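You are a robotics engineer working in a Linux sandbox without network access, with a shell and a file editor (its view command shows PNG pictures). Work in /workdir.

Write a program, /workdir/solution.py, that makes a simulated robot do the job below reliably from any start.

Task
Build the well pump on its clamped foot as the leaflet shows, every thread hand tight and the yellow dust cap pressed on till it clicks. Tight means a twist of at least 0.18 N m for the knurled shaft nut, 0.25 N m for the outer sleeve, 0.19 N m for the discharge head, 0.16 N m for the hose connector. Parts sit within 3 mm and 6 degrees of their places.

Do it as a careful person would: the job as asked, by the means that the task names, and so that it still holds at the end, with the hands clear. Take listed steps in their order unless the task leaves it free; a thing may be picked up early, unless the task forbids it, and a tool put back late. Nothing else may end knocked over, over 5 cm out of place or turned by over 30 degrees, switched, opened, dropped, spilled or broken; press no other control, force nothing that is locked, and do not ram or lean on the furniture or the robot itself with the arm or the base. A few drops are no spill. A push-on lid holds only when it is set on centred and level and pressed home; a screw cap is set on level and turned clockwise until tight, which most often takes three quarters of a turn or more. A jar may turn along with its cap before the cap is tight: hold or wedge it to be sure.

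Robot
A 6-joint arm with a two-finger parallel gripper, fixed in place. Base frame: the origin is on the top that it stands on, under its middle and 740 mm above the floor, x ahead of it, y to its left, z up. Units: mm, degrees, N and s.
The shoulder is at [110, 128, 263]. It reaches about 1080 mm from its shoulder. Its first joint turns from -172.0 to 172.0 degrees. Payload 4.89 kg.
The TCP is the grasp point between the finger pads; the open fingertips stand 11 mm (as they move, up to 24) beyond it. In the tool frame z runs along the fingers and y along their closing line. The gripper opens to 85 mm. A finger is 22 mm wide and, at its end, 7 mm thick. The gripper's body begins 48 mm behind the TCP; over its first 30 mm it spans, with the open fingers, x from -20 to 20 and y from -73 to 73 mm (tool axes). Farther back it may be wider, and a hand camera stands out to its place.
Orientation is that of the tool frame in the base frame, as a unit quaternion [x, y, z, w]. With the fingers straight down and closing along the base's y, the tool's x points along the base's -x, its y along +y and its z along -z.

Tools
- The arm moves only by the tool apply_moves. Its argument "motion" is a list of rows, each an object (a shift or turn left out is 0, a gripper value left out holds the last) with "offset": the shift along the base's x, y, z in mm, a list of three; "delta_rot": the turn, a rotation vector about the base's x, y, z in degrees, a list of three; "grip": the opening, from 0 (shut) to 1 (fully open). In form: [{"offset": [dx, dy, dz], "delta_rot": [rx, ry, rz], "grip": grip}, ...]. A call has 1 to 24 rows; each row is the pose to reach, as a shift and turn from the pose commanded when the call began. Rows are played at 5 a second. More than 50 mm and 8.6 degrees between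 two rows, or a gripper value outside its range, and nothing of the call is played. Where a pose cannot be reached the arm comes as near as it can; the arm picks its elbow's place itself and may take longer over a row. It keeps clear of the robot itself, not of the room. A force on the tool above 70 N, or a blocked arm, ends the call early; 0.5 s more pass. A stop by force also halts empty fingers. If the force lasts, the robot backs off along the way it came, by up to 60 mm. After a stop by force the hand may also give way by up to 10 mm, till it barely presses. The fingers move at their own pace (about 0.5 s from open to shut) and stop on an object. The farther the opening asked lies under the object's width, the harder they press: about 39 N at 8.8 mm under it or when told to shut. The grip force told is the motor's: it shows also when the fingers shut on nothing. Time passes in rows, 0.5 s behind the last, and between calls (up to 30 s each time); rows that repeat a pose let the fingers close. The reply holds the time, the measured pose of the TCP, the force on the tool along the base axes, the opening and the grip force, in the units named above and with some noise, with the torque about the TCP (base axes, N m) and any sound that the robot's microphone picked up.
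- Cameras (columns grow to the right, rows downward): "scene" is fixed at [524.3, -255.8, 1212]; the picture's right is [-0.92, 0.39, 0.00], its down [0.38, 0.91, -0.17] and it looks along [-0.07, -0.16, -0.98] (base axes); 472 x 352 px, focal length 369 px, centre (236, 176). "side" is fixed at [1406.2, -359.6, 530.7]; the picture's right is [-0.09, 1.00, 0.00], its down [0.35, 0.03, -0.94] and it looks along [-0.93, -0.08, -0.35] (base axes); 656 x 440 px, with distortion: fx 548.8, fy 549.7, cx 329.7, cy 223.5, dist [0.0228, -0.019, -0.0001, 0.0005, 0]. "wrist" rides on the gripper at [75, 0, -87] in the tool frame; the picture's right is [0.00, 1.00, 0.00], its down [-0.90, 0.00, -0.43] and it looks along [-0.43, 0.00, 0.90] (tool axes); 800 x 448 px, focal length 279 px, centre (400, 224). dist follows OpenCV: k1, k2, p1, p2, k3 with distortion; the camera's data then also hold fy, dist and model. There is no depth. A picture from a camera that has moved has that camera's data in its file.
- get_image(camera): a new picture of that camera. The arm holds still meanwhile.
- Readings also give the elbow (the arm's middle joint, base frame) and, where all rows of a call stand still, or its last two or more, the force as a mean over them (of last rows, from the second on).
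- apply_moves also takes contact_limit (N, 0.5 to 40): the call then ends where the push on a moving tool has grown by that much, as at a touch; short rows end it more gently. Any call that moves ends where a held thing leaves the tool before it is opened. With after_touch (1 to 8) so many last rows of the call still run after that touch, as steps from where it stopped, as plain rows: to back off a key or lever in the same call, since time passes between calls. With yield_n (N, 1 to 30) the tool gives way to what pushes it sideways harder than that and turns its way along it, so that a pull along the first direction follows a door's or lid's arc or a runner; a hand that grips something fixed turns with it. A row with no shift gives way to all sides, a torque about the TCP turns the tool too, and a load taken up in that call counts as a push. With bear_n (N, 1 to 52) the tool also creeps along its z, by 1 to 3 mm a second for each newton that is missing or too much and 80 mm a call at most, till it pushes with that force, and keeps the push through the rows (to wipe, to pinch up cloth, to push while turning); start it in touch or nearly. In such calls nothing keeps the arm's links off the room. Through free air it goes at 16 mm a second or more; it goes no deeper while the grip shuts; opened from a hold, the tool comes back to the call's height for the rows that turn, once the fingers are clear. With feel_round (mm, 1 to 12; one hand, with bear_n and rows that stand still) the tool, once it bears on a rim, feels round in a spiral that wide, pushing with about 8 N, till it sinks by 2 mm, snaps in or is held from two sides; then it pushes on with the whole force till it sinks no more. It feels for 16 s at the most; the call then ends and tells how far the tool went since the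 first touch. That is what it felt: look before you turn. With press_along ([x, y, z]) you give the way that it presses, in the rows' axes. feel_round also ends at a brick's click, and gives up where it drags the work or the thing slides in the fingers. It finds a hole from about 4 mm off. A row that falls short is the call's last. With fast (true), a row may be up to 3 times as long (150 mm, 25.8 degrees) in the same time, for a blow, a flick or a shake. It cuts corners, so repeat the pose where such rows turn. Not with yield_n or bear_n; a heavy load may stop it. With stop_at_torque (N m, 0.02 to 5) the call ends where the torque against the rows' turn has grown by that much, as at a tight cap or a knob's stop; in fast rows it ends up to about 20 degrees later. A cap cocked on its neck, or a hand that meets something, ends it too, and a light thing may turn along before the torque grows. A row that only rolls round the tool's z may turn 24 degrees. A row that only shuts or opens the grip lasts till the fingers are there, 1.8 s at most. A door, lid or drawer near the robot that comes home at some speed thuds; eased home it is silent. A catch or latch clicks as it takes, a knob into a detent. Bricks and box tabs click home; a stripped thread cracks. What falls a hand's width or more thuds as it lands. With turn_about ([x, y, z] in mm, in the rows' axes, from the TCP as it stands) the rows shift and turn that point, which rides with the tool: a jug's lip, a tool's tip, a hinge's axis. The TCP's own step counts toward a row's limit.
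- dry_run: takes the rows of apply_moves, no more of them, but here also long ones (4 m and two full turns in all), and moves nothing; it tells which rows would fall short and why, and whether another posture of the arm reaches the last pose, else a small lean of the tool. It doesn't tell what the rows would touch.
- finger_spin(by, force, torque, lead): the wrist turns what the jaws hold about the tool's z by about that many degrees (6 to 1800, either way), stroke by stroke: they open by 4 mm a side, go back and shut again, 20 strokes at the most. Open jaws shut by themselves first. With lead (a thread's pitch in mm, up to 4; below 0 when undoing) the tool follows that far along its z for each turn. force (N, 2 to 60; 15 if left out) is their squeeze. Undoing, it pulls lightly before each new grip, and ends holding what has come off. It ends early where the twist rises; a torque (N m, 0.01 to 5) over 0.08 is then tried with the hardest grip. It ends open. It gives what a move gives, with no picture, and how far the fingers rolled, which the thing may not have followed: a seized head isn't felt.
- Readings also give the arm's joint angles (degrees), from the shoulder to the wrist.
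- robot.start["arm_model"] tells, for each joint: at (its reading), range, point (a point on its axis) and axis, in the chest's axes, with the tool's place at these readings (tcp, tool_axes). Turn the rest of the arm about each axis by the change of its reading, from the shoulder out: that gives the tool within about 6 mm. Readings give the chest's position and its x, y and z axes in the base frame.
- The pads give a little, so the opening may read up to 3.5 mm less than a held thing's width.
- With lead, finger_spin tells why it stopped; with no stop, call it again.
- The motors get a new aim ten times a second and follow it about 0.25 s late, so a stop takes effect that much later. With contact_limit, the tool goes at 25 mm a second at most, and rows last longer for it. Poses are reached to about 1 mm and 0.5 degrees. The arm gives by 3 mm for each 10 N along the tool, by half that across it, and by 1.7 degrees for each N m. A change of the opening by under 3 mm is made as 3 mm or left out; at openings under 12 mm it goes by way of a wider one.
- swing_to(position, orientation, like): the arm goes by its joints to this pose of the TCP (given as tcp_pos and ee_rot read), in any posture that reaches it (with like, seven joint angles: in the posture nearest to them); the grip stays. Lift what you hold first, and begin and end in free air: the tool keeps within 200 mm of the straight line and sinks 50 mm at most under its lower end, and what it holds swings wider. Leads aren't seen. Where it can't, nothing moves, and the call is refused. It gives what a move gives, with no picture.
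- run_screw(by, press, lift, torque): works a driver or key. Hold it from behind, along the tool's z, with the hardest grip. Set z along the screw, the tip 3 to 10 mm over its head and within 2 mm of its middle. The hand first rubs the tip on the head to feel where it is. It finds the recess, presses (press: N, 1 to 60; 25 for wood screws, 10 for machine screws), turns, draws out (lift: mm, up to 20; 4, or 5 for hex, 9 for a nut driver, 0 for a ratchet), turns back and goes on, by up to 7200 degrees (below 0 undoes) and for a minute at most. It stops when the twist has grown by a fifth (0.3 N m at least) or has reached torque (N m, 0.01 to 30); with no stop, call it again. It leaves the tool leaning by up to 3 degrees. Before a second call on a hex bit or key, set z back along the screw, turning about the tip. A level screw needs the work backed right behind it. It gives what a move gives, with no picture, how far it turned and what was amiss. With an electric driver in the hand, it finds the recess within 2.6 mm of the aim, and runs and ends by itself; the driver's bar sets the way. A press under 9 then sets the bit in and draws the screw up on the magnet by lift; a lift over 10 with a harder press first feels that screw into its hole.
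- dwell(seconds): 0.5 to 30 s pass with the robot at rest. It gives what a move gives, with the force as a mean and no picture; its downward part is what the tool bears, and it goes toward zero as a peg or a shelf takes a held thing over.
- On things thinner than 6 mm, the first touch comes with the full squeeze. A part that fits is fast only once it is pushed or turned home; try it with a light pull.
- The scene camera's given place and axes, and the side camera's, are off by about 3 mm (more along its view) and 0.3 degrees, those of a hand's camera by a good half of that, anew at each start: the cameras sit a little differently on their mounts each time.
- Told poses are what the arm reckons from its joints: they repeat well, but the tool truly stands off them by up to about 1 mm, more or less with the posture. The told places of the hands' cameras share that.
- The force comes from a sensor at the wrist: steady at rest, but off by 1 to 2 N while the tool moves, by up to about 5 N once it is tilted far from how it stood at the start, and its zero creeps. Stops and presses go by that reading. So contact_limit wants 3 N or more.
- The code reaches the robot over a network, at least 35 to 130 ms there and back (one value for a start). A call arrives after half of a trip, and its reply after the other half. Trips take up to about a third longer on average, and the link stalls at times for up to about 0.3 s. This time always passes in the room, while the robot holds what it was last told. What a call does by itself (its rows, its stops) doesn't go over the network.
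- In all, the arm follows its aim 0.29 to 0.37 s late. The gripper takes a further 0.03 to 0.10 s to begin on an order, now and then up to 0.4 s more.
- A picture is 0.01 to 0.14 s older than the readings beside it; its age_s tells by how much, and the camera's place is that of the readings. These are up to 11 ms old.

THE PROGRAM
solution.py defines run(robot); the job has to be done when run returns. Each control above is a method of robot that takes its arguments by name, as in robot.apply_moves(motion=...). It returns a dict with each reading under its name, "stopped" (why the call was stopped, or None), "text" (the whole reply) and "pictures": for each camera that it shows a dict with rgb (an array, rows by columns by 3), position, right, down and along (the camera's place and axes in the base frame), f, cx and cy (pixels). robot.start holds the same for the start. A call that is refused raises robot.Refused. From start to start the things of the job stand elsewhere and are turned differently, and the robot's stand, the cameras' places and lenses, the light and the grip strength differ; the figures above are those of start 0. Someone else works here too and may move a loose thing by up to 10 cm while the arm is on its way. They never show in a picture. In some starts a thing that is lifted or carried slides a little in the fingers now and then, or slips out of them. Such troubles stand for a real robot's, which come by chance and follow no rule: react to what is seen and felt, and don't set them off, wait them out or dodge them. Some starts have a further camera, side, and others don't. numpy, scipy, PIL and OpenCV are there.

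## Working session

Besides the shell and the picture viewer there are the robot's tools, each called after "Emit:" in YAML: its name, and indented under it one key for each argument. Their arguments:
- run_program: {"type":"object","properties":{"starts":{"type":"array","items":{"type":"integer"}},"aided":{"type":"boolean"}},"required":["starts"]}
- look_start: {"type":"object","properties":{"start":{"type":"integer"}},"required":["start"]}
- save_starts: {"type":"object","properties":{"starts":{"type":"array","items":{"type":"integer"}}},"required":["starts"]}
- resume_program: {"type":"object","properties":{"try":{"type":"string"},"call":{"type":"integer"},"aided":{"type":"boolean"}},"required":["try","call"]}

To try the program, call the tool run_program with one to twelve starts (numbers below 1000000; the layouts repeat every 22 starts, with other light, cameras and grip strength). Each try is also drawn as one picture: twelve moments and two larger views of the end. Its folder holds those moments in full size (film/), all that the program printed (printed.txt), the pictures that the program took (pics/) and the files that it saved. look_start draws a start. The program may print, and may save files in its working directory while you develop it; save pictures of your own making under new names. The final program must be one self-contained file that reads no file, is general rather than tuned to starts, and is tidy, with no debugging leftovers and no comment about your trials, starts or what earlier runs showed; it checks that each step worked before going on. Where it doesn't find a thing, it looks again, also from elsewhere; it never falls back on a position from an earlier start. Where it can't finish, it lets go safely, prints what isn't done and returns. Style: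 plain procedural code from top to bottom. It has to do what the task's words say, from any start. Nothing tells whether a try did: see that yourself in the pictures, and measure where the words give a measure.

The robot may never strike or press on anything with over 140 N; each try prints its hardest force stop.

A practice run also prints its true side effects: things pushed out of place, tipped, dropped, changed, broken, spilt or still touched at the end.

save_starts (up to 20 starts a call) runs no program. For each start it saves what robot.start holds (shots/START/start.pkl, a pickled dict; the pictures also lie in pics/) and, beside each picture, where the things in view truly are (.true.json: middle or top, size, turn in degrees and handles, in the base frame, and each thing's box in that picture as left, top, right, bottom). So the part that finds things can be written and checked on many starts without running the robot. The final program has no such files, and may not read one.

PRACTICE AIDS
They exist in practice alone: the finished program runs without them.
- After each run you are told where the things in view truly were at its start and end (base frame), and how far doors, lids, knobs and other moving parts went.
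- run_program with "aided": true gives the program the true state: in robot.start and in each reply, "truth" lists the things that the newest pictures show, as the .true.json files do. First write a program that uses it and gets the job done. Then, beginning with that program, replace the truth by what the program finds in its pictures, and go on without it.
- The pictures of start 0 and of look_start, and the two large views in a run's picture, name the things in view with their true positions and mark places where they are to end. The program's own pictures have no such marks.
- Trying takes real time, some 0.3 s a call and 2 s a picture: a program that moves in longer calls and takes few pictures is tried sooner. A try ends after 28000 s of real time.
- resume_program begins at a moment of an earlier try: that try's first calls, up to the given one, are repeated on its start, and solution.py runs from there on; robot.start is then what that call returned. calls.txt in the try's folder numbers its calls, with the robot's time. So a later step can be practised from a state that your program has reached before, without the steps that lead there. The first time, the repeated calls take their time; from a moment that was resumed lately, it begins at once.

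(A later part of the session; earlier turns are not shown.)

```bash
cd /workdir && cat src/05_kinds.py src/50_grasp.py src/55_handle.py
```

```text
# ---------------------------------------------------------------- the parts

def grid(*axes):
    return np.stack(np.meshgrid(*axes, indexing="ij"), axis=-1).reshape(-1, len(axes)).astype(float)


def circles(height, *radii):
    angles = np.arange(12) * np.pi / 6
    return np.vstack([np.column_stack([r * np.cos(angles + r), r * np.sin(angles + r), np.full(12, height)]) for r in radii])


def oblong(height, half_length, half_width):
    return np.vstack([grid(np.linspace(-half_length, half_length, 6)[1:-1], (-half_width, half_width), (height,)),
                      grid((-half_length, half_length), np.linspace(-half_width, half_width, 5)[1:-1], (height,))])


def kind(name, outline, grip, side_grip, marks, rim, **more):
    """What is known of a kind of part.

    outline: (radius, low, high) of each stretch along its axis
    grip: the width gripped as it stands, and how low the fingertips go
    side_grip: the width gripped as it lies, where along its axis, and how far past the axis the fingertips go
    marks: (colour, points) that show on the part and round it as it waits on the mat, its own colour first
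    rim: (height, radius, how the colour changes outward) of a sharp circle seen from above
    lies: it waits on its side; upright_marks then show once it has been stood up
    trust: how much its marks and its upright_marks count against those of another kind
    ends: "alike" or "shaped", or else (inner radius, outer radius, how strong a pattern, whether the upper end has it)
    steepest: the most that the hand's lean and the part's tilt may add up to when it is stood up
    """
    usual = dict(colour=marks[0][0], lies=False, upright_marks=marks, trust=(1.0, 1.0), ends="shaped", steepest=115)
    return SimpleNamespace(name=name, outline=outline, grip=grip, side_grip=side_grip, marks=marks, rim=rim,
                           height=outline[-1][2], **{**usual, **more})


RING = kind("strainer ring", [(29, 0, 22)], (58, 6), (58, 11, 9),
            [("not mat", circles(22, 28)), ("mat", circles(0, 6, 14)), ("mat", circles(22, 35, 38))],
            (22, 28.4, -1), colour="steel", ends="alike")
IMPELLER = kind("stage impeller", [(20, 0, 10.5)], (40, 1.5), (40, 5, 10),
                [("white", circles(10, 10, 17.5)), ("mat", circles(10, 23.5, 28))],
                (10, 19.9, -1), ends=(7.5, 13, 0.07, False))
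BOWL = kind("diffuser bowl", [(25.5, 0, 20)], (51, 3), (51, 10, 9),
            [("dark", circles(20, 10, 17, 24)), ("mat", circles(18, 28.5, 34))],
            (20, 6.2, 1), ends=(10, 20, 0.065, True))
SPIDER = kind("bearing spider", [(25.5, 0, 12)], (51, 1.5), (51, 6, 10),
              [("gleam", circles(12, 10.5, 23.5)), ("dim", circles(12, 3, 17)), ("mat", circles(12, 30, 34))],
              (12, 25.1, -1), ends="alike")
BUSH = kind("shaft bush", [(9, 0, 9.5), (12, 9.5, 18)], (24, 11), (24, 14, 8),
            [("white", circles(18, 9)), ("dim", circles(18, 1.5)), ("mat", circles(16, 17, 21))],
            (18, 5.7, 1), steepest=55)
NUT = kind("knurled shaft nut", [(13, 0, 10)], (26, 1.5), (26, 5, 10),
           [("pale brass", circles(10, 8, 11)), ("dim", circles(10, 1)), ("mat", circles(10, 17, 21))],
           (10, 4.4, 1), colour="brass", ends="alike")
SLEEVE = kind("outer sleeve", [(30, 0, 124)], (58, 96), (58, 72, 14),
              [("steel", oblong(55, 45, 8)), ("not mat", oblong(45, 60, 22)), ("mat", oblong(45, 69, 34))],
              (124, 28.65, -1), lies=True, trust=(1.0, 1.15), ends="alike", steepest=60,
              upright_marks=[("not mat", circles(124, 12, 24)), ("steel", circles(124, 28.3)), ("dim", circles(124, 6)),
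                             ("mat", circles(124, 35, 39))])
HEAD = kind("discharge head", [(27, 0, 9), (29, 9, 15), (23.5, 15, 35)], (42, 18), (58, 12, 9),
            [("gleam", circles(35, 17)), ("brass", circles(15, 18, 22, 26)), ("mat", circles(15, 35, 40))],
            (35, 13.4, 1), steepest=70)
POPPET = kind("valve poppet", [(12, 0, 6), (6, 6, 33)], (12, 22), (12, 22, 8),
              [("red", circles(33, 2)), ("red", circles(5, 8)), ("mat", circles(5, 16, 20))],
              (4, 11.5, (-1.5, 1.5, 0)), steepest=65)
CONNECTOR = kind("hose connector", [(12.5, 0, 8), (17.5, 8, 20), (10, 20, 43)], (21, 22), (21, 33, 8),
                 [("steel", grid((-11, -7.5, -4), (-7, 0, 7), (32,))), ("steel", grid((2, 7, 12, 18), (-4, 0, 4), (24,))),
                  ("not mat", grid((-19, -16), (-6, 0, 6), (26,))), ("mat", grid((4, 9, 14, 19), (-14, 14), (18,))),
                  ("mat", oblong(20, 27, 24))],
                 (43, 7.6, 1), lies=True, trust=(0.85, 0.9), steepest=55,
                 upright_marks=[("steel", circles(20, 13.5)), ("steel", circles(43, 8.5)), ("dim", circles(43, 2)),
                                ("mat", circles(20, 22, 26))])
CAP = kind("dust cap", [(14, 0, 17)], (27, 4), (27, 8, 8),
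           [("yellow", circles(17, 1.5)), ("yellow", circles(17, 6, 11)), ("mat", circles(15, 18, 22))],
           (16.5, 13.3, (-1.5, -0.5, 1)), ends=(0, 11.5, 0.025, False), steepest=70)
KINDS = (RING, IMPELLER, BOWL, SPIDER, BUSH, NUT, SLEEVE, HEAD, POPPET, CONNECTOR, CAP)
FOOT_MARKS = [("brass", circles(55, 14, 19)), ("steel", oblong(10, 55, 40)), ("mat", oblong(10, 66, 51))]

# ---------------------------------------------------------------- choosing a grasp

ALL_YAWS = range(0, 360, 10)


def grasp_pose(part, yaw, lean, slide=0, short=0):
    """The tool's pose for gripping a part, and the part's width there.

    The grasp may slide from its usual place and, on a part that doesn't stand, stop short of the usual depth.
    """
    axes = hand_rotation(yaw, lean)
    if stands(part):
        width, low = part.kind.grip
        side = 1 if lean <= 0 else -1
        corner = part.pose[0] + UP * low + heading(yaw) * (slide + side * 11 * np.cos(np.radians(2 * lean)))
        return (corner - axes @ [-11 * side, 0, fingertip(width)], axes), width
    width, along, depth = part.kind.side_grip
    centre = part.pose[0] + part.pose[1][:, 2] * (along + slide)
    if askew(part, axes):
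        spread = (moved_balls(part_balls(part.kind), part.pose)[:, :3] - middle_of(part)) @ axes[:, 1]
        width = min(85, np.ptp(spread))
        centre = middle_of(part) + heading(yaw) * slide + axes[:, 1] * (spread.max() + spread.min()) / 2
    tips = centre + axes[:, 2] * depth
    tips[2] = max(tips[2], max(0, lowest_of(part)) + 1.5 + 11 * abs(axes[2, 0]))
    return (tips - axes[:, 2] * (fingertip(width) + short), axes), width


def askew(part, axes):
    """Whether the fingers, turned like this, shut on a part other than across its axis."""
    return abs(part.pose[1][:, 2] @ axes[:, 1]) > 0.4


def fouls_itself(part, pose):
    """Whether the long sleeve would meet the gripper's body before the fingers are round it."""
    balls = hand_balls(72)
    return part.kind is SLEEVE and clearance(moved_balls(balls[balls[:, 3] > 5], pose), part_solids(part)) < 4


def grasp_options(cell, part, leans, yaws, slides=(0,), spare=14, least=3):
    """The grasps of a part that have the least room asked and haven't just failed, best first."""
    solids, options = all_solids(cell, part), []
    for lean, yaw, slide, short in grid(leans, yaws, slides, (0,) if part.settled else (0, 4, 8)):
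        pose, width = grasp_pose(part, yaw, lean, slide, short)
        balls = hand_balls(min(85, width + spare))
        if width > 77 or room_at(pose, balls, solids) < least or fouls_itself(part, pose):
            continue
        if any(len(line_between(pose, missed, 8, 4)) == 1 for missed in cell.missed[-3:]):
            continue
        for back in (UP, -pose[1][:, 2]):
            above = shifted(pose, back * 45 / back[2] ** 0.5)
            rooms = [room_at(step, balls, solids) for step in [above] + line_between(above, pose, 12, 8)]
            if min(rooms) >= least and rooms[0] >= 3:
                score = min(*rooms, 20) - abs(arm_joints(pose)[5]) / 40 - abs(lean - leans[0]) / 3 - abs(slide) / 5 - 3 * short
                narrowest = min(part.kind.side_grip[0], part.kind.height) if askew(part, pose[1]) else width
                options.append(SimpleNamespace(pose=pose, above=above, width=width, narrowest=narrowest, yaw=yaw, lean=lean,
                                               gap=min(85, width + spare), score=score))
                break
    return sorted(options, key=lambda option: -option.score)


def moving_grasps(cell, part, rooms):
    """Grasps that serve only to move a part elsewhere.

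    Where the plain ones are few, those are added that are off its middle, barely open and from any side, with each of
    these rooms in turn; a room below zero uses up the margins that the solids have.
    """
    top, leans = bearing(part.pose[1][:, 2]), sorted(range(-45, 46, 5), key=abs)
    cramped = (0, -10, 10, -15, 15, -20, 20, -30, 30, -45, 45), ALL_YAWS, (0, -7, 7)
    if stands(part):
        grasps = grasp_options(cell, part, (-10, 0, -20, 15, -30, 30, -45, 45), ALL_YAWS)
    elif part.kind is SLEEVE:
        grasps = grasp_options(cell, part, leans, (top, top + 180), (0, -20, -42, 20))
        cramped = leans, (top, top + 180), (0, -20, -42, 20, -55, 35)
    else:
        grasps = grasp_options(cell, part, leans, range(0, 360, 20) if is_flat(part) else (top, top + 180))
    for least in rooms:
        if len(grasps) < 4:
            grasps += grasp_options(cell, part, *cramped, spare=8, least=least)
    return grasps


def way_out(cell):
    """Poses that lift the part just gripped: straight up, or first a little aside where something overhangs it."""
    solids, balls = all_solids(cell), carried_balls(cell.gap, cell.held)

    def way(aside):
        low, high = shifted(cell.aim, UP * 7), shifted(cell.aim, aside + UP * 50)
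        return ([low] + line_between(low, shifted(low, aside), 10, 8) if aside.any() else []) + line_between(
            shifted(low, aside), high, 15, 8)

    def merit(aside):
        rooms = [min(room_at(pose, balls, solids), 8) for pose in way(aside)]
        return min(rooms[-3:]) + 0.5 * min(rooms) - np.linalg.norm(aside) / 20

    asides = [np.zeros(3)] + [heading(angle) * length for length in (15, 30, 45) for angle in range(0, 360, 30)]
    return way(asides[0] if merit(asides[0]) > 8 else max(asides, key=merit))


# ---------------------------------------------------------------- picking up and putting down

def held_pose(cell):
    return compose(cell.tool, cell.held.in_hand)


def tool_for(part, pose):
    return compose(pose, inverse(part.in_hand))


def holding(cell):
    return cell.held is not None and abs(cell.gap - cell.held.width) < 4


def approach(cell, grasps):
    """Bring the open hand over the best of these grasps that the arm gets to, and give that grasp; None if there is none."""
    for grasp in grasps[:10]:
        log('PICK', grasp.pose[0], grasp.yaw, grasp.lean, grasp.score)  #DBG
        if travel(cell, grasp.above, grasp.gap, [grasp.pose]):
            return grasp
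        cell.missed.append(grasp.pose)
    return None


def pick_up(cell, part, grasp):
    """From over a grasp, grip the part and lift it a little. False if that failed."""
    if grasp is None:
        return False
    log('  picking', part.kind.name, part.pose[0])  #DBG
    if feel_toward(cell, grasp.pose, 6):
        set_gap(cell, max(0, grasp.narrowest - 12))
        if grasp.narrowest - 3.5 < cell.gap < grasp.width + 3.5 and (not stands(part) or note_grip(cell, part, grasp)):
            part.in_hand = compose(inverse(cell.tool), part.pose)
            part.width, part.open_gap, part.lean = cell.gap, grasp.gap, grasp.lean
            cell.held = part
            play(cell, way_out(cell))
            return holding(cell)
        brief(cell, 'bad grip')  #DBG
        set_gap(cell, grasp.gap)
    cell.missed.append(grasp.pose)
    glide(cell, grasp.above, step=20)
    return False


def note_grip(cell, part, grasp):
    """See how an upright part sits in the shut fingers. False if it doesn't show there."""
    view = snap(cell)
    seen, share = fit_rim(view, part.pose, part.kind.rim)
    shift, closing = seen[0] - part.pose[0], cell.tool[1][:, 1]
    log('  grip', shift @ turn(UP * grasp.yaw), share, cell.gap, cell.reply['finger_force'], 'y', (seen[0] - cell.tool[0]) @ closing)  #DBG
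    true_in_hand(cell, part, view, 'grip')  #DBG
    if grasp.lean > -15:
        shift = closing * (shift @ closing)
    yaw = corner_bearing(view, seen[0] + UP * 10, 5.6) if part.kind is IMPELLER else 0
    part.pose = standing_at(*(part.pose[0] + shift)[:2], yaw)
    return share > 0.2


def release(cell):
    part, cell.held = cell.held, None
    set_gap(cell, part.open_gap)


def room_for(cell, poses):
    """How well the hand can bring the held part to all these poses and open there; under 1 if it can't."""
    part, solids, out = cell.held, all_solids(cell), overhang_of(cell.held)
    tools = [tool_for(part, pose) for pose in poses]
    room = min(room_at(tool, hand_balls(part.open_gap), solids) for tool in tools)
    if out.any():
        room = min(room, clearance(moved_balls(part_balls(part.kind), shifted(poses[0], 0.8 * tools[0][1] @ out)), solids))
    return room if room < 1 else min(room, 15) + 12 - abs(arm_joints(tools[0])[5]) / 15


def suits_straight_hand(place, solids):
    """Whether the hand has room to come straight down on a place."""
    balls = hand_balls(60)
    return any(all(room_at((place + UP * height, hand_rotation(yaw)), balls, solids) > 10 for height in (25, 90, 170))
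               for yaw in range(0, 360, 45))


def free_places(cell, part):
    """Bare places on the mat within easy reach, the roomiest first; those near a place that proved cramped come last."""
    (places, on_mat), solids = cell.mat, all_solids(cell, part)
    room = np.min([distance_to(places + UP * z, solid) for solid in solids for z in (10, 120)], axis=0)
    merit = np.minimum(room, 170) + 400 * on_mat - np.abs(np.linalg.norm((places - SHOULDER)[:, :2], axis=1) - 540) / 6
    merit -= np.linalg.norm(places - cell.foot[0], axis=1) / 8 + 3 * np.maximum(0, np.abs(bearing((places - SHOULDER).T)) - 70)
    for cramped in cell.cramped:
        merit -= 100 * (np.linalg.norm((places - cramped)[:, :2], axis=1) < 80)
    best = places[np.argsort(-merit)][:36]
    return sorted(best, key=lambda place: not suits_straight_hand(place, solids))[:12]


def way_down(part, pose):
    """The tool's last poses as it sets a part down. One that may hang is laid flat on an arc that trails its far end."""
    tool = tool_for(part, pose)
    out, radius = tool[1] @ overhang_of(part), part.kind.outline[0][0]
    if not out.any():
        return [tool]
    pivot = 1.25 * out - UP * radius
    return [shifted(tool, pivot - turn(unit(np.cross(UP, out)) * angle) @ pivot) for angle in range(70, -1, -5)]


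def put_down(cell, poses_at, sag=0):
    """Set the held part on a bare place, in the best of the poses that poses_at gives for that place.

    A touch well above the mat means that the place is taken after all, or that the part sags that much in the fingers;
    another place then tells which.
    """
    part = cell.held
    for place in free_places(cell, part):
        merit, pose = max([(room_for(cell, (pose, shifted(pose, UP * 42))), pose) for pose in poses_at(place)],
                          key=lambda entry: entry[0], default=(0, None))
        way = way_down(part, pose) if merit > 4 else None
        if way and travel(cell, shifted(way[0], UP * 42), then=way) and play(cell, way[:-1], contact_limit=15):
            log('PUT', place, merit, 'tilt', np.degrees(np.arccos(np.clip(pose[1][2, 2], -1, 1))))  #DBG
            feel_toward(cell, shifted(way[-1], -UP * 12), 5)
            early = cell.tool[0][2] - way[-1][0][2]
            if holding(cell) and early > sag + 8 + part.kind.height / 8:
                log('EARLY TOUCH', early)  #DBG
                cell.cramped.append(place)
                cell.doubt = True
                glide(cell, shifted(cell.aim, UP * 40), step=20)
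                return holding(cell) and put_down(cell, poses_at, early)
            part.pose = pose
            part.settled = part.settled and (stands(part) or part.kind is SLEEVE)
            release(cell)
            back = -cell.aim[1][:, 2] if cell.aim[1][2, 2] > -0.75 else UP
            glide(cell, shifted(cell.aim, back * 50), step=20)
            return True
        if not holding(cell):
            return False
    return False


def resting_poses(part, place, lean):
    """The poses in which a held part touches the mat at this place, with the hand at this lean."""
    poses = []
    for yaw in range(0, 360, 15):
        axes = hand_rotation(yaw, lean) @ part.in_hand[1]
        lowest = np.min(part_balls(part.kind)[:, :3] @ axes[2])
        poses.append((place - axes[:, 2] * [1, 1, 0] * part.kind.height / 2 - UP * lowest, axes))
    return poses


def tilt_to_lose(part):
    """How far to turn a part toward upright at one go: all the way, or till it lies if the hand can't lean that much."""
    tilt = tilt_of(part)
    return tilt if tilt <= part.kind.steepest + 66 else tilt - 105


def raising_grasps(cell, part, yaws):
    """Grasps of a lying or fallen part from its upper end, with which the hand can turn it toward upright."""
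    tilt = tilt_to_lose(part)
    leans = [lean for lean in range(-70, 36, 5) if lean <= part.kind.steepest - tilt + 1]
    return grasp_options(cell, part, sorted(leans, key=lambda lean: abs(lean + tilt / 2))[:7], yaws)


def handy_poses(cell, poses):
    """Those of the held part's poses from which it can be stood up best."""
    trials = [SimpleNamespace(kind=cell.held.kind, pose=pose, settled=True) for pose in poses]
    if stands(trials[0]):
        return poses
    merits = [max([grasp.score for grasp in raising_grasps(cell, trial, (bearing(trial.pose[1][:, 2]),))], default=-20)
              for trial in trials]
    return [pose for pose, merit in zip(poses, merits) if merit > max(max(merits) - 6, -20)]


def put_back(cell):
    """Set the held part down on the mat the way up that it was."""
    part = cell.held
    return (put_down(cell, lambda place: handy_poses(cell, resting_poses(part, place, part.lean)))
            or holding(cell) and put_down(cell, lambda place: resting_poses(part, place, part.lean)))


def put_upright(cell):
    """Set the held part down as nearly upright as the hand can; a flat part falls the rest of the way."""
    part = cell.held
    upright = wrap(np.degrees(np.arctan2(-part.in_hand[1][0, 2], -part.in_hand[1][2, 2])) - 90) + 90
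    ideal = upright - tilt_of(part) + tilt_to_lose(part)
    leans = [ideal] if part.kind is SLEEVE else sorted({min(ideal, lean) for lean in (60, 55, 50, 45)}, reverse=True)
    return any(holding(cell) and put_down(cell, lambda place: resting_poses(part, place, lean)) for lean in leans)


def move_aside(cell, part):
    """Take a part with any grasp that has room and set it down on a bare place."""
    cell.cramped.append(middle_of(part))
    return pick_up(cell, part, approach(cell, moving_grasps(cell, part, (3, -1, -6)))) and put_back(cell)


def stand_up(cell, part):
    """Turn a lying or fallen part toward upright, or first lay it where the hand can get at its upper end."""
    yaws = ALL_YAWS if is_flat(part) else (bearing(part.pose[1][:, 2]),)
    grasp = approach(cell, raising_grasps(cell, part, yaws)) if part.settled or part.kind is not SLEEVE else None
    if grasp is None:
        return move_aside(cell, part)
    cell.wrong_way_up = False
    return pick_up(cell, part, grasp) and put_upright(cell)


def will_be_boxed_in(cell, part):
    """Whether the pump, grown as it will have by a part's turn, leaves the hand no good room to grip it."""
    before = cell.steps[:[step.kind.name for step in cell.steps].index(part.kind.name)]
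    grown = [section for step in before for section in sections_of(step)]
    if np.linalg.norm((middle_of(part) - cell.foot[0])[:2]) > 260 or not grown:
        return False
    solids = fixed_solids(cell) + [cylinder(cell.foot, *section) for section in grown]
    top = bearing(part.pose[1][:, 2])
    for lean, yaw in grid((0, -15, 15, -30, 30, -45, 45), ALL_YAWS if is_flat(part) else (top, top + 180)):
        pose, width = grasp_pose(part, yaw, lean)
        if all(room_at(shifted(pose, UP * lift), hand_balls(width + 14), solids) > 6 for lift in (0, 45, 150)):
            return False
    return True


def make_room(cell):
    """Move those parts away from the pump that could no longer be got at later, the big ones first. False if that failed."""
    for part in sorted(cell.parts, key=lambda part: -bulk_of(part.kind)):
        if will_be_boxed_in(cell, part) and moving_grasps(cell, part, (-6,)):
            log('EARLY', part.kind.name, middle_of(part))  #DBG
            if not (inspect(cell, part, []) if part.settled else examine(cell, part)):
                return False
            grasp = approach(cell, moving_grasps(cell, part, (3, -1)))
            if grasp is not None and not (pick_up(cell, part, grasp) and put_back(cell)):
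                return False
    return True


def fetch(cell, step):
    """Pick up a part for this step, held as the step needs it. False if things aren't as they were last seen."""
    for _ in range(8):
        if not any(part.kind is step.kind for part in cell.parts) and not (cell.surveyed and search_for(cell, step.kind)):
            return False
        parts = sorted([part for part in cell.parts if part.kind is step.kind],
                       key=lambda part: np.linalg.norm(part.pose[0] - cell.foot[0]))
        choices = ((part, grasp_options(cell, part, step.leans, ALL_YAWS)) for part in parts if stands(part))
        part, grasps = next((choice for choice in choices if choice[1]), (parts[0], []))
        if not part.settled and not examine(cell, part):
            forget(cell, part)
            continue
        if part.settled and not inspect(cell, part, [grasp.yaw for grasp in grasps[:1]]):
            return False
        if cell.doubt and not cell.surveyed:
            return False
        if cell.wrong_way_up and stands(part):
            part.pose, part.settled = end_for_end(part), False
        if not stands(part):
            if not stand_up(cell, part):
                return False
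            continue
        yaws = [grasp.yaw for grasp in grasps[:1]]
        grasp = (approach(cell, grasp_options(cell, part, step.leans, yaws))
                 or approach(cell, grasp_options(cell, part, step.leans, ALL_YAWS)))
        if grasp is not None:
            return pick_up(cell, part, grasp)
        if not move_aside(cell, part):
            return False
    return False
```

```bash
cd /workdir && cat mk mkfinal; cat ex/plain.py; ls ex; cat src/40_see.py | head -60; grep -n "def tru\b\|def true_in_hand\|def brief\|def log_move\|def save_state" -A14 src/*.py | head -120
```

```text
#!/bin/bash
cat src/*.py ex/dbg.py - > solution.py
#!/usr/bin/env python3
import glob,re,ast,builtins,sys
text='\n\n\n'.join(''.join(l for l in open(f) if '#DBG' not in l).strip('\n') for f in sorted(glob.glob('/workdir/src/*.py')))+'\n'
text=text.replace('the parts\n\n\n','the parts\n\n')
text=re.sub(r'\n{4,}','\n\n\n',text)
tree=ast.parse(text)
# undefined / unused names
top=set(dir(builtins))
for n in ast.walk(tree):
    if isinstance(n,(ast.FunctionDef,ast.ClassDef)): top.add(n.name)
    elif isinstance(n,ast.Name) and isinstance(n.ctx,ast.Store): top.add(n.id)
    elif isinstance(n,ast.arg): top.add(n.arg)
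    elif isinstance(n,ast.alias): top.add((n.asname or n.name).split('.')[0])
    elif isinstance(n,ast.ExceptHandler) and n.name: top.add(n.name)
loads={n.id for n in ast.walk(tree) if isinstance(n,ast.Name) and isinstance(n.ctx,ast.Load)}
print('undefined',loads-top)
print('unused top',[n.name for n in tree.body if isinstance(n,ast.FunctionDef) and n.name not in loads],[t.id for n in tree.body if isinstance(n,ast.Assign) for x in n.targets for t in ast.walk(x) if isinstance(t,ast.Name) and t.id not in loads])
for f in tree.body:
    if isinstance(f,ast.FunctionDef):
        st={n.id for n in ast.walk(f) if isinstance(n,ast.Name) and isinstance(n.ctx,ast.Store)}|{a.arg for a in ast.walk(f) if isinstance(a,ast.arg)}
        ld={n.id for n in ast.walk(f) if isinstance(n,ast.Name) and isinstance(n.ctx,ast.Load)}
        if st-ld-{'_'}: print(' unused in',f.name,st-ld-{'_'})
print('lines',text.count('\n'),'longest',max(map(len,text.split('\n'))))
open(sys.argv[1] if len(sys.argv)>1 else '/workdir/solution.py','w').write(text)

base.py
dbg.py
drop.py
drop2.py
drop3.py
drop4.py
drop5.py
dry.py
e2.py
flip.py
look.py
plain.py
r174.py
res.py
room.py
run1.py
stack.py
vis.py

# ---------------------------------------------------------------- pictures

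MAT_COLOUR = np.array([74.0, 116.0, 94.0])


def as_view(picture):
    """A picture with its camera's pose, its colours balanced on the bench's green mat."""
    axes = np.column_stack([picture["right"], picture["down"], picture["along"]]).astype(float)
    rgb = np.asarray(picture["rgb"], np.float32)
    red, green, blue = cv2.split(cv2.blur(rgb, (3, 3)) + 4)
    greenish = (green > 1.2 * red) & (green > 1.05 * blue) & (green > 40)
    mat = np.median(rgb[greenish], axis=0) if greenish.mean() > 0.02 else MAT_COLOUR
    told = np.array(picture["position"], float), axes
    return SimpleNamespace(rgb=(rgb * (MAT_COLOUR / mat)).astype(np.float32), told=told, camera=told,
                           focal=np.array([picture["f"], picture.get("fy", picture["f"])], float),
                           centre=np.array([picture["cx"], picture["cy"]], float))


def project(view, points):
    local = (points - view.camera[0]) @ view.camera[1]
    return view.centre + view.focal * local[..., :2] / np.maximum(local[..., 2:], 1.0)


def sight_lines(view, pixels):
    flat = (np.asarray(pixels, float) - view.centre) / view.focal
    return np.concatenate([flat, np.ones_like(flat[..., :1])], axis=-1) @ view.camera[1].T


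def on_level(view, pixels, height):
    """Where these pixels lie on the level plane at this height."""
    lines = sight_lines(view, pixels)
    return view.camera[0] + lines * (height - view.camera[0][2]) / np.minimum(lines[..., 2:], -0.05)


def sample(view, image, points):
    """An image's values where these points show; zero outside the picture."""
    pixels = project(view, points).astype(np.float32).reshape(-1, 2)
    rows = np.resize(pixels, (len(pixels) // 1024 + 1, 1024, 2))
    values = cv2.remap(image, rows, None, cv2.INTER_LINEAR).reshape((-1,) + image.shape[2:])
    return values[:len(pixels)].reshape(points.shape[:-1] + image.shape[2:])


def ramp(value, low, high):
    return np.clip((value - low) / (high - low), 0, 1)


def colours(rgb):
    """How well each pixel fits each of the job's colours, from 0 to 1."""
    red, green, blue = np.moveaxis(rgb + 6, -1, 0)
    cool, warm, light = np.log(green / red), np.log(green / blue), (red + green + blue) / 3
    plain = ramp(np.abs(cool - 0.03), 0.26, 0.14) * ramp(np.abs(warm - 0.04), 0.3, 0.16)
    mat = ramp(cool, 0.16, 0.3) * ramp(warm, 0.02, 0.09) * ramp(warm, 0.45, 0.3) * ramp(green, 22, 36)
    white = plain * ramp(light, 125, 170)
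    brass = ramp(cool, 0.18, 0.02) * ramp(cool, -0.6, -0.4) * ramp(warm, 0.22, 0.42)
    return {"mat": mat, "not mat": 1 - mat, "white": white, "brass": brass,
            "pale brass": brass * ramp(warm, 0.98, 0.8),
            "gleam": np.maximum(white, brass * ramp(light, 60, 85)),
            "paper": plain * ramp(light, 110, 150),
            "dark": plain * ramp(light, 115, 80),
```

```bash
cd /workdir && grep -n "knurled" -A14 runs/056_start212/printed.txt | cut -c1-220 | head -90; ls runs/057_start220/pics | tail -60 | head -40
```

```text
94:  picking knurled shaft nut [ 134.25 -492.74    0.  ]
95-  grip [-0.95  0.21  0.  ] 0.61 26.1 38.0 y 0.5
96-   {'contact_limit': 6} t 484.9 part [  0.4  -0.4 151. ] F [2.0, 0.0, -1.7] g 26.1 37.3 TOUCH 
97-    t 486.2 [297.8, -409.3, 177.4] F [-0.5, 0.4, -1.1] g 39.9 0.1  ['heard: thud']
98-   spin t 489.8 [298.1, -408.8, 177.9] F [-0.8, 0.1, -1.3] g 0.0 30.7 the jaws are shut, and hold nothing ['fingers rolled: 0.0']
99-  twist [ 0.01 -0.01 -0.    0.01 -0.   -0.   -0.   -0.01 -0.   -0.   -0.   -0.   -0.01 -0.01 -0.   -0.   -0.   -0.01 -0.   -0.   -0.01 -0.01 -0.01 -0.01 -0.01 -0.   -0.   -0.   -0.   -0.01 -0.02 -0.02 -0.01
100- -0.01 -0.01 -0.01 -0.   -0.   -0.01 -0.02] -0.01 0.02 12.0
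101-  top -4.5
102:FALLEN OFF knurled shaft nut -4.5
103-RETRY
104-6 hea 0.99/-1 sle 0.97/-1 cap 0.94/-1 con 0.85/-1 pop 0.83/-1 nut 0.72/-1
105-  fitted [ 312.5  -974.16   12.61] 89.93
106:EXAMINED knurled shaft nut [ 312.5  -974.16   12.61] tilt 89.93 low -0.17 match 0.84 4
107-PICK [ 310.47 -962.65   27.53] 280.0 20.0 11.85
108:  picking knurled shaft nut [ 307.55 -973.44   12.61]
109-PUT [ 300.86 -634.61    0.  ] 26.59 tilt 90.0
110-   {'contact_limit': 5} t 618.7 part [  -2.8 -225.4   12.6] F [-0.8, 1.0, -0.1] g 9.9 37.3 TOUCH 
111-  fitted [ 299.6  -635.79   12.75] 89.72
112:EXAMINED knurled shaft nut [ 299.6  -635.79   12.75] tilt 89.72 low 0.05 match 0.83 4
113-PICK [ 308.93 -633.19   26.09] 15.58 -45.0 18.06
114:  picking knurled shaft nut [ 294.78 -637.14   12.72]
115-PUT [ 300.86 -634.61    0.  ] 18.43 tilt 0.12
116-   {'contact_limit': 5} t 659.5 part [   2.9 -225.7   10. ] F [-1.5, 1.7, 0.6] g 26.1 38.0 TOUCH 
117-EARLY TOUCH 9.92
118-PUT [ 390.67 -640.5     0.  ] 15.13 tilt 0.12
119-   {'contact_limit': 5} t 668.6 part [  92.7 -231.     9.9] F [1.2, 0.9, -0.1] g 26.1 38.0 TOUCH 
120-  fitted [ 389.91 -638.9     5.01] 179.97
121:EXAMINED knurled shaft nut [ 389.91 -638.9     5.  ] tilt 0.0 low -0.0 match 0.92 4
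122-rim [-0.09 -0.28 -5.  ] 1.0
123-PICK [ 389.82 -639.18   25.2 ] 290.0 0.0 19.91
124:  picking knurled shaft nut [ 389.82 -639.18    0.  ]
125-  grip [-1.13 -0.28  0.  ] 1.0 26.1 37.7 y -0.01
126-   {'contact_limit': 6} t 716.8 part [  0.2   0.  149.8] F [-1.1, 0.9, 0.0] g 26.1 37.7 TOUCH 
127-   {'contact_limit': 4} t 721.7 [297.7, -409.3, 183.9] F [-1.2, 0.8, 0.0] g 11.7 0.1 TOUCH 
128-  top 8.2
129-   spin t 775.6 [299.0, -410.4, 171.8] F [-1.3, 1.4, -0.4] g 38.7 0.1  ['fingers rolled: 720.0']
130-   spin t 828.5 [298.8, -410.2, 170.6] F [-1.0, 0.9, -1.2] g 38.4 0.1  ['fingers rolled: 720.0']
131-   spin t 879.8 [298.7, -410.6, 167.5] F [-1.4, 2.6, -0.9] g 38.4 0.0  ['fingers rolled: 720.0']
132-   spin t 894.5 [298.7, -410.1, 167.8] F [-0.7, 1.3, -1.5] g 38.7 0.1 the twist at the wrist rose to the torque asked for ['fingers rolled: 28.0']
133-  twist [0.15 0.25 0.22 0.22 0.21 0.2  0.23 0.23 0.22 0.22 0.2  0.18 0.19 0.2  0.24 0.25 0.26 0.28 0.29] 0.28 0.01 26.1
134-   {'contact_limit': 4} t 928.3 [298.3, -409.6, 176.6] F [-1.8, 1.0, 0.1] g 11.7 0.0 TOUCH 
135-  top 0.9
136-== DONE 12 t 929.4
137-band [ 241.41 -220.26  282.55] 0.19
138-PICK [ 244.25 -233.03   33.91] -77.45 -35.0 16.65
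812_wrist.json
812_wrist.png
816_wrist.json
816_wrist.png
819_wrist.json
819_wrist.png
822_wrist.json
822_wrist.png
825_wrist.json
825_wrist.png
828_wrist.json
828_wrist.png
831_wrist.json
831_wrist.png
834_wrist.json
834_wrist.png
837_wrist.json
837_wrist.png
840_wrist.json
840_wrist.png
843_wrist.json
843_wrist.png
846_wrist.json
846_wrist.png
850_wrist.json
850_wrist.png
854_wrist.json
854_wrist.png
857_wrist.json
857_wrist.png
861_wrist.json
861_wrist.png
864_wrist.json
864_wrist.png
867_wrist.json
867_wrist.png
870_wrist.json
870_wrist.png
873_wrist.json
873_wrist.png
```

```bash
cd /workdir && cat ex/dbg.py; for f in runs/05[4-6]_*/printed.txt; do awk -v f=$f '/picking knurled/{c=1;next} c&&/grip/{g=$0} c&&/contact_limit.: 6/{print substr(f,6,13), g, "|", $0; c=0}' $f; done | cut -c1-200
```

```text
np.set_printoptions(precision=2,suppress=True,linewidth=200)
VERB=[0]
def log(*a): print(*[round(float(x),2) if isinstance(x,(float,np.floating)) else x for x in a])
def short(s): 
    import re
    return re.sub(r'stopped in row \d+: |; the commanded pose.*','',s or '').replace('the force on the tool changed by as much as was asked','TOUCH')
def brief(cell,tag=''):
    r=cell.reply
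    ex=[l for l in r['text'].split('\n') if l.split(':')[0] not in ('t','tcp_pos','ee_rot','contact_force','ft_torque','finger_gap','finger_force','joint angles','elbow','chest position','chest axes',"joints allow a turn about the tool's z of") and not l.startswith('stopped in')]
    h=getattr(cell,'held',None)
    b='' if h is None or cell.foot is None else 'part %s'%(compose(cell.tool,h.in_hand)[0]-cell.foot[0]).round(1)
    print('  ',tag,'t',r['t'],b or r['tcp_pos'],'F',r['contact_force'],'g',r['finger_gap'],r['finger_force'],short(r['stopped']),[e for e in ex if not e.startswith(('mean f','stops so','strokes','stopped: '))] or '')
def log_move(cell,options):
    if VERB[0] or cell.reply['stopped'] or 'out of reach' in cell.reply['text'] or 'sound' in cell.reply['text'] or 'heard' in cell.reply['text']: brief(cell,str(options) if options else '')
def versus(cell):
    T=cell.robot.start.get('truth',[])
    out=[]
    for p in cell.parts:
        C=[np.array(t['centre'][:2]) for t in T if t['name']==p.kind.name]
        d=min([np.linalg.norm(c-middle_of(p)[:2]) for c in C],default=-1)
        out.append('%s %.2f/%.0f'%(p.kind.name.split()[-1][:3],p.score,d))
    log(len(out),*out)
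def tru(cell,name):
    for t in getattr(cell,'truth',[]):
        if t['name']==name and np.linalg.norm((t['centre']-cell.foot[0])[:2])<30: log('   truth',t['centre'],t['foot_top_z'],t['yaw'],t['tilt'])
def true_in_hand(cell,part,view,tag):
    import pickle
    T=[t for t in getattr(cell,'truth',[]) if t['name']==part.kind.name]
    pickle.dump(dict(tag=tag,name=part.kind.name,tool=cell.tool,told=view.told,camera=view.camera,pose=part.pose,in_hand=getattr(part,'in_hand',None),truth=T,t=cell.reply['t'],gap=cell.gap),open('inhand.pkl','ab'))
    if T:
        t=min(T,key=lambda t:np.linalg.norm(t['centre']-cell.tool[0]))
        log('   true',(t['centre']-cell.tool[0])@cell.tool[1],'tilt',t['tilt'],'yaw',t['yaw'],'off axis',(t['centre']-cell.foot[0])[:2] if np.linalg.norm((t['centre']-cell.foot[0])[:2])<20 else '')
def save_state(cell):
    import pickle
    d={k:v for k,v in vars(cell).items() if k not in('robot','steps','reply','views')}
    d['left']=len(cell.steps)
    pickle.dump(d,open('state%02d.pkl'%(17-len(cell.steps)),'wb'))
    log('== DONE',17-len(cell.steps),'t',cell.reply['t'])
def load_state(robot,path):
    import pickle
    d=pickle.load(open(path,'rb')); cell=SimpleNamespace(**d,robot=robot,steps=STEPS[17-d['left']:])
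    for p in cell.parts: p.kind=[k for k in KINDS if k.name==p.kind.name][0]
    cell.clicks=0; note(cell,robot.start)
    return cell
def record_look(cell,part,views):
    import pickle
    pickle.dump(dict(tag='ex',name=part.kind.name,truth=None,middle=middle_of(part),top=None,views=[SimpleNamespace(**{k:(v.astype(np.float16) if k=='rgb' else v) for k,v in vars(w).items() if k!='tints'}) for w in views],pose=part.pose,others=[(o.kind.name,o.pose) for o in cell.parts if o is not part],foot=cell.foot,scenery=cell.scenery,pump=cell.pump),open('looks.pkl','ab'))
def tru_near(cell,part):
    for t in getattr(cell,'truth',[]):
        if t['name']==part.kind.name and np.linalg.norm((t['centre']-middle_of(part))[:2])<30: log('   truth',t['centre'],t['tilt'])
055_start190/   grip [-1.91  0.7   0.  ] 0.67 26.0 37.7 y 0.88 |    {'contact_limit': 6} t 497.1 part [  1.4   0.1 149.8] F [0.3, 0.0, 1.5] g 26.0 38.1 TOUCH 
055_start191/   grip [-1.49 -0.59  0.  ] 0.93 25.9 34.9 y -0.29 |    {'contact_limit': 6} t 497.3 part [ -0.1  -0.3 149.9] F [-0.3, -0.3, 0.9] g 25.9 34.5 TOUCH 
055_start192/   grip [-1.99  0.2   0.  ] 0.93 26.0 37.7 y -0.07 |    {'contact_limit': 6} t 546.4 part [ -0.2  -0.5 149.3] F [0.9, -0.1, 0.4] g 26.0 37.6 TOUCH 
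055_start193/   grip [-1.59 -0.25  0.  ] 0.74 26.0 37.9 y -0.41 |    {'contact_limit': 6} t 709.5 part [ -0.2   0.2 149.9] F [0.6, 0.2, 0.8] g 26.0 38.4 TOUCH 
055_start194/   grip [-1.94 -0.09  0.  ] 1.0 25.9 39.2 y -0.24 |    {'contact_limit': 6} t 589.4 part [ -0.6  -0.1 150.1] F [0.6, 0.9, 1.2] g 25.9 38.1 TOUCH 
055_start195/   grip [-1.9   0.21  0.  ] 0.88 26.0 34.9 y 0.03 |    {'contact_limit': 6} t 501.5 part [  0.2  -0.4 149.8] F [0.7, 0.2, 0.7] g 26.0 34.8 TOUCH 
055_start196/   grip [-0.91 -0.41  0.  ] 0.78 26.1 41.7 y 0.05 |    {'contact_limit': 6} t 478.6 part [ -0.2  -0.2 149.9] F [0.3, 0.0, 0.2] g 26.1 41.7 TOUCH 
055_start197/   grip [-1.86 -0.27  0.  ] 0.93 25.5 41.3 y -0.23 |    {'contact_limit': 6} t 538.2 part [ -0.1   0.2 149.7] F [0.4, 0.5, 1.6] g 25.5 42.2 TOUCH 
055_start210/   grip [-1.51  0.31  0.  ] 0.9 25.9 41.8 y -0.09 |    {'contact_limit': 6} t 887.0 part [ -0.2   0.1 150. ] F [-0.1, -1.0, 1.5] g 25.9 42.1 TOUCH 
055_start232/   grip [-1.72  1.03  0.  ] 0.9 26.0 41.2 y 0.87 |    {'contact_limit': 6} t 1014.6 part [  0.1  -0.5 149.8] F [-0.6, 0.3, 0.8] g 26.0 41.8 TOUCH 
055_start254/   grip [-1.11 -1.13  0.  ] 0.26 26.8 42.2 y -0.72 |    {'contact_limit': 6} t 873.8 part [ -0.4   0.6 153.5] F [0.1, -0.4, 1.4] g 26.8 41.8 TOUCH 
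055_start254/   grip [-2.19 -0.24  0.  ] 0.82 58.0 41.7 y -0.08 |    {'contact_limit': 6} t 1520.4 part [-0.3  0.3 49.4] F [-0.1, -0.9, -1.9] g 58.0 42.2 TOUCH 
055_start276/   grip [-1.78  0.58  0.  ] 0.92 25.9 34.8 y 0.31 |    {'contact_limit': 6} t 846.8 part [  0.   -0.4 149.7] F [-0.1, -0.7, 1.3] g 25.9 35.2 TOUCH 
056_start198/   grip [-1.12  0.14  0.  ] 0.79 26.0 35.0 y -0.11 |    {'contact_limit': 6} t 698.0 part [ -0.6   0.2 151.6] F [-0.2, 0.1, -0.2] g 26.0 34.7 TOUCH 
056_start211/   grip [-1.74  0.66  0.  ] 0.89 26.0 34.6 y 0.47 |    {'contact_limit': 6} t 791.5 part [  0.1   0.1 150.5] F [0.0, -0.4, -0.8] g 26.0 34.9 TOUCH 
056_start212/   grip [-0.95  0.21  0.  ] 0.61 26.1 38.0 y 0.5 |    {'contact_limit': 6} t 484.9 part [  0.4  -0.4 151. ] F [2.0, 0.0, -1.7] g 26.1 37.3 TOUCH 
056_start212/   grip [-1.13 -0.28  0.  ] 1.0 26.1 37.7 y -0.01 |    {'contact_limit': 6} t 716.8 part [  0.2   0.  149.8] F [-1.1, 0.9, 0.0] g 26.1 37.7 TOUCH 
056_start213/   grip [-1.25  0.41  0.  ] 0.97 26.0 34.8 y 0.31 |    {'contact_limit': 6} t 525.0 part [  0.    0.4 149.8] F [-0.1, 1.0, 1.6] g 26.0 34.8 TOUCH 
056_start214/   grip [-1.85  0.33  0.  ] 0.89 25.9 39.5 y 0.29 |    {'contact_limit': 6} t 585.2 part [  0.5  -0.  149.8] F [1.3, 0.1, 0.9] g 25.9 39.5 TOUCH 
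056_start215/   grip [-1.51 -0.24  0.  ] 0.78 26.0 35.9 y 0.17 |    {'contact_limit': 6} t 599.9 part [  0.4  -0.  149.6] F [0.6, 0.1, 1.5] g 26.0 36.1 TOUCH 
056_start216/   grip [-0.71 -0.    0.  ] 0.97 26.0 39.0 y -0.09 |    {'contact_limit': 6} t 583.8 part [  0.2   0.1 149.8] F [0.4, 0.4, 1.0] g 26.0 39.3 TOUCH 
056_start217/   grip [-1.94  0.17  0.  ] 1.0 25.9 38.7 y 0.32 |    {'contact_limit': 6} t 495.2 part [  0.5  -0.6 149.6] F [-0.4, 0.0, 1.0] g 25.9 38.1 TOUCH 
056_start218/   grip [-1.66  0.2   0.  ] 0.74 26.0 41.0 y 0.01 |    {'contact_limit': 6} t 492.6 part [ -0.   -0.2 149.9] F [0.0, -0.9, 0.8] g 26.0 40.4 TOUCH 
056_start219/   grip [-1.43 -0.54  0.  ] 0.92 26.0 31.8 y -0.67 |    {'contact_limit': 6} t 570.5 part [  0.   -0.2 149.8] F [0.7, -0.1, 1.6] g 26.0 31.5 TOUCH 
056_start254/   grip [-1.35 -0.13  0.  ] 1.0 26.0 41.5 y -0.31 |    {'contact_limit': 6} t 1003.6 part [ -0.7  -0.3 149.7] F [0.1, -0.1, 0.7] g 26.0 41.8 TOUCH 
056_start298/   grip [-1.93  0.44  0.  ] 0.93 26.0 32.6 y 0.44 |    {'contact_limit': 6} t 917.0 part [ -0.2  -0.3 150.1] F [0.1, -0.5, 0.2] g 26.0 32.7 TOUCH 
```

```bash
cd /workdir && cat > solution.py <<'EOF'
import numpy as np
def show(tag, r):
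    print(tag, [l for l in r['text'].split('\n') if l.split(':')[0] not in ('ee_rot','elbow','chest position','chest axes') and not l.startswith('truth')])
def truth(robot, cam='wrist'):
    r = robot.get_image(camera=cam)
    for t in r.get('truth', []):
        if 'nut' in t['name'] or 'foot' in t['name'] or 'bush' in t['name']:
            print('   ', {k: v for k, v in t.items() if k not in ('box', 'handles')})
def run(robot):
    show('start', robot.start)
    truth(robot)
    r = robot.apply_moves(motion=[{}, {}], bear_n=8, feel_round=2.5, press_along=[0, 0, -1])
    show('felt', r)
    truth(robot)
    r = robot.apply_moves(motion=[{'grip': 40/85}] * 2)
    show('open', r)
    truth(robot)
    truth(robot, 'scene')
EOF
```

```text
(no output)
```

Emit:
resume_program:
  try: "057_start220"
  call: 331
  aided: true

```text
start 220: the program ran to its end; ended at 516 s after 6 calls; force stops 0; side effects: none; picture: runs/058_start220/film.png
truly, at the start (base frame, mm): strainer ring middle [631.0, -478.0, 11.0], turned -64.0 degrees; stage impeller middle [460.0, -353.0, 5.0], turned -10.0 degrees; diffuser bowl middle [414.0, -485.0, 10.0], turned 84.0 degrees; stage impeller middle [421.0, -268.0, 5.0], turned 22.0 degrees; diffuser bowl middle [357.0, -370.0, 10.0], turned 25.0 degrees; stage impeller middle [525.0, -499.0, 5.0], turned -146.0 degrees; diffuser bowl middle [407.0, -654.0, 10.0], turned -60.0 degrees; stage impeller middle [570.0, -586.0, 5.0], turned 144.0 degrees; diffuser bowl middle [529.0, -838.0, 10.0], turned 61.0 degrees; bearing spider middle [644.0, -810.0, 6.0], turned 80.0 degrees; shaft bush middle [719.0, -732.0, 9.0], turned 76.0 degrees; valve poppet middle [232.0, -257.0, 17.0], turned -82.0 degrees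; knurled shaft nut middle [115.0, -305.0, 5.0], turned -1.0 degrees; outer sleeve middle [123.0, -504.0, 30.0], turned -168.0 degrees; discharge head middle [16.0, -294.0, 18.0], turned 171.0 degrees; hose connector middle [341.0, -558.0, 16.0], turned -56.0 degrees
truly, at the end (base frame, mm): strainer ring middle [290.0, -431.0, 33.0], turned -95.0 degrees; stage impeller middle [290.0, -431.0, 62.0], turned -47.0 degrees; diffuser bowl middle [291.0, -432.0, 81.0], turned 83.0 degrees; stage impeller middle [290.0, -432.0, 79.0], turned 15.0 degrees; diffuser bowl middle [291.0, -431.0, 64.0], turned -66.0 degrees; stage impeller middle [290.0, -431.0, 96.0], turned -165.0 degrees; diffuser bowl middle [290.0, -432.0, 98.0], turned -62.0 degrees; stage impeller middle [290.0, -432.0, 113.0], turned 135.0 degrees; diffuser bowl middle [291.0, -432.0, 115.0], turned -74.0 degrees; bearing spider middle [291.0, -431.0, 128.0], turned -161.0 degrees; shaft bush middle [291.0, -431.0, 134.0], turned -179.0 degrees; valve poppet middle [232.0, -257.0, 17.0], turned -82.0 degrees; knurled shaft nut middle [290.0, -431.0, 155.0], turned 59.0 degrees; outer sleeve middle [123.0, -504.0, 30.0], turned -168.0 degrees; discharge head middle [16.0, -294.0, 18.0], turned 171.0 degrees; hose connector middle [341.0, -558.0, 16.0], turned -56.0 degrees
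start ['t: 508.9', 'tcp_pos: [290.3, -430.6, 176.6]', 'contact_force: [-2.6, 0.8, -0.2]', 'ft_torque: [0.17, 0.07, 0.0]', 'finger_gap: 26.0', 'finger_force: 41.7', 'joint angles: [-77.8, 10.6, 0.0, 121.4, 132.1, 90.0, 3.8]', "joints allow a turn about the tool's z of: [170.0, -170.0]", "stopped in row 3: the force on the tool changed by as much as was asked; the commanded pose now lies on the row's line, as far along as the tool got"]
    {'name': 'shaft bush', 'centre': [291.0, -431.0, 134.0], 'size': [24.0, 24.0, 18.0], 'yaw': -179.0, 'tilt': 3, 'foot_top_z': [124.0, 143.0]}
    {'name': 'knurled shaft nut', 'centre': [291.0, -432.0, 157.0], 'size': [26.0, 26.0, 10.0], 'yaw': 58.0, 'tilt': 0, 'foot_top_z': [152.0, 162.0]}
felt ['t: 514.4', 'tcp_pos: [289.5, -430.7, 174.9]', 'contact_force: [1.0, -0.9, 0.9]', 'mean force: [-1.39, -0.24, 7.37]', 'ft_torque: [0.09, -0.01, 0.01]', 'finger_gap: 25.6', 'finger_force: 42.4', 'joint angles: [-78.0, 10.8, 0.0, 121.5, 132.1, 89.7, 3.2]', "joints allow a turn about the tool's z of: [170.0, -170.0]", 'the tool went since the first touch: [-1.1, 0.1, -2.4]', 'stopped in row 2: it sank and bears again, or is held from two sides; the commanded pose is now the measured one']
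    {'name': 'shaft bush', 'centre': [291.0, -431.0, 134.0], 'size': [24.0, 24.0, 18.0], 'yaw': -179.0, 'tilt': 3, 'foot_top_z': [124.0, 143.0]}
    {'name': 'knurled shaft nut', 'centre': [290.0, -431.0, 155.0], 'size': [26.0, 26.0, 10.0], 'yaw': 59.0, 'tilt': 0, 'foot_top_z': [150.0, 160.0]}
open ['t: 515.7', 'tcp_pos: [289.6, -430.7, 174.9]', 'contact_force: [0.0, -0.7, 0.2]', 'mean force: [0.39, -0.6, 0.31]', 'ft_torque: [0.08, 0.0, 0.01]', 'finger_gap: 39.6', 'finger_force: 0.0', 'joint angles: [-78.1, 10.8, 0.0, 121.5, 132.1, 89.7, 3.2]', "joints allow a turn about the tool's z of: [170.0, -170.0]"]
    {'name': 'shaft bush', 'centre': [291.0, -431.0, 134.0], 'size': [24.0, 24.0, 18.0], 'yaw': -179.0, 'tilt': 3, 'foot_top_z': [124.0, 143.0]}
    {'name': 'knurled shaft nut', 'centre': [290.0, -431.0, 155.0], 'size': [26.0, 26.0, 10.0], 'yaw': 59.0, 'tilt': 0, 'foot_top_z': [150.0, 160.0]}
    {'name': 'shaft bush', 'centre': [291.0, -431.0, 134.0], 'size': [24.0, 24.0, 18.0], 'yaw': -179.0, 'tilt': 3, 'foot_top_z': [124.0, 143.0]}
    {'name': 'knurled shaft nut', 'centre': [290.0, -431.0, 155.0], 'size': [26.0, 26.0, 10.0], 'yaw': 59.0, 'tilt': 0, 'foot_top_z': [150.0, 160.0]}
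```

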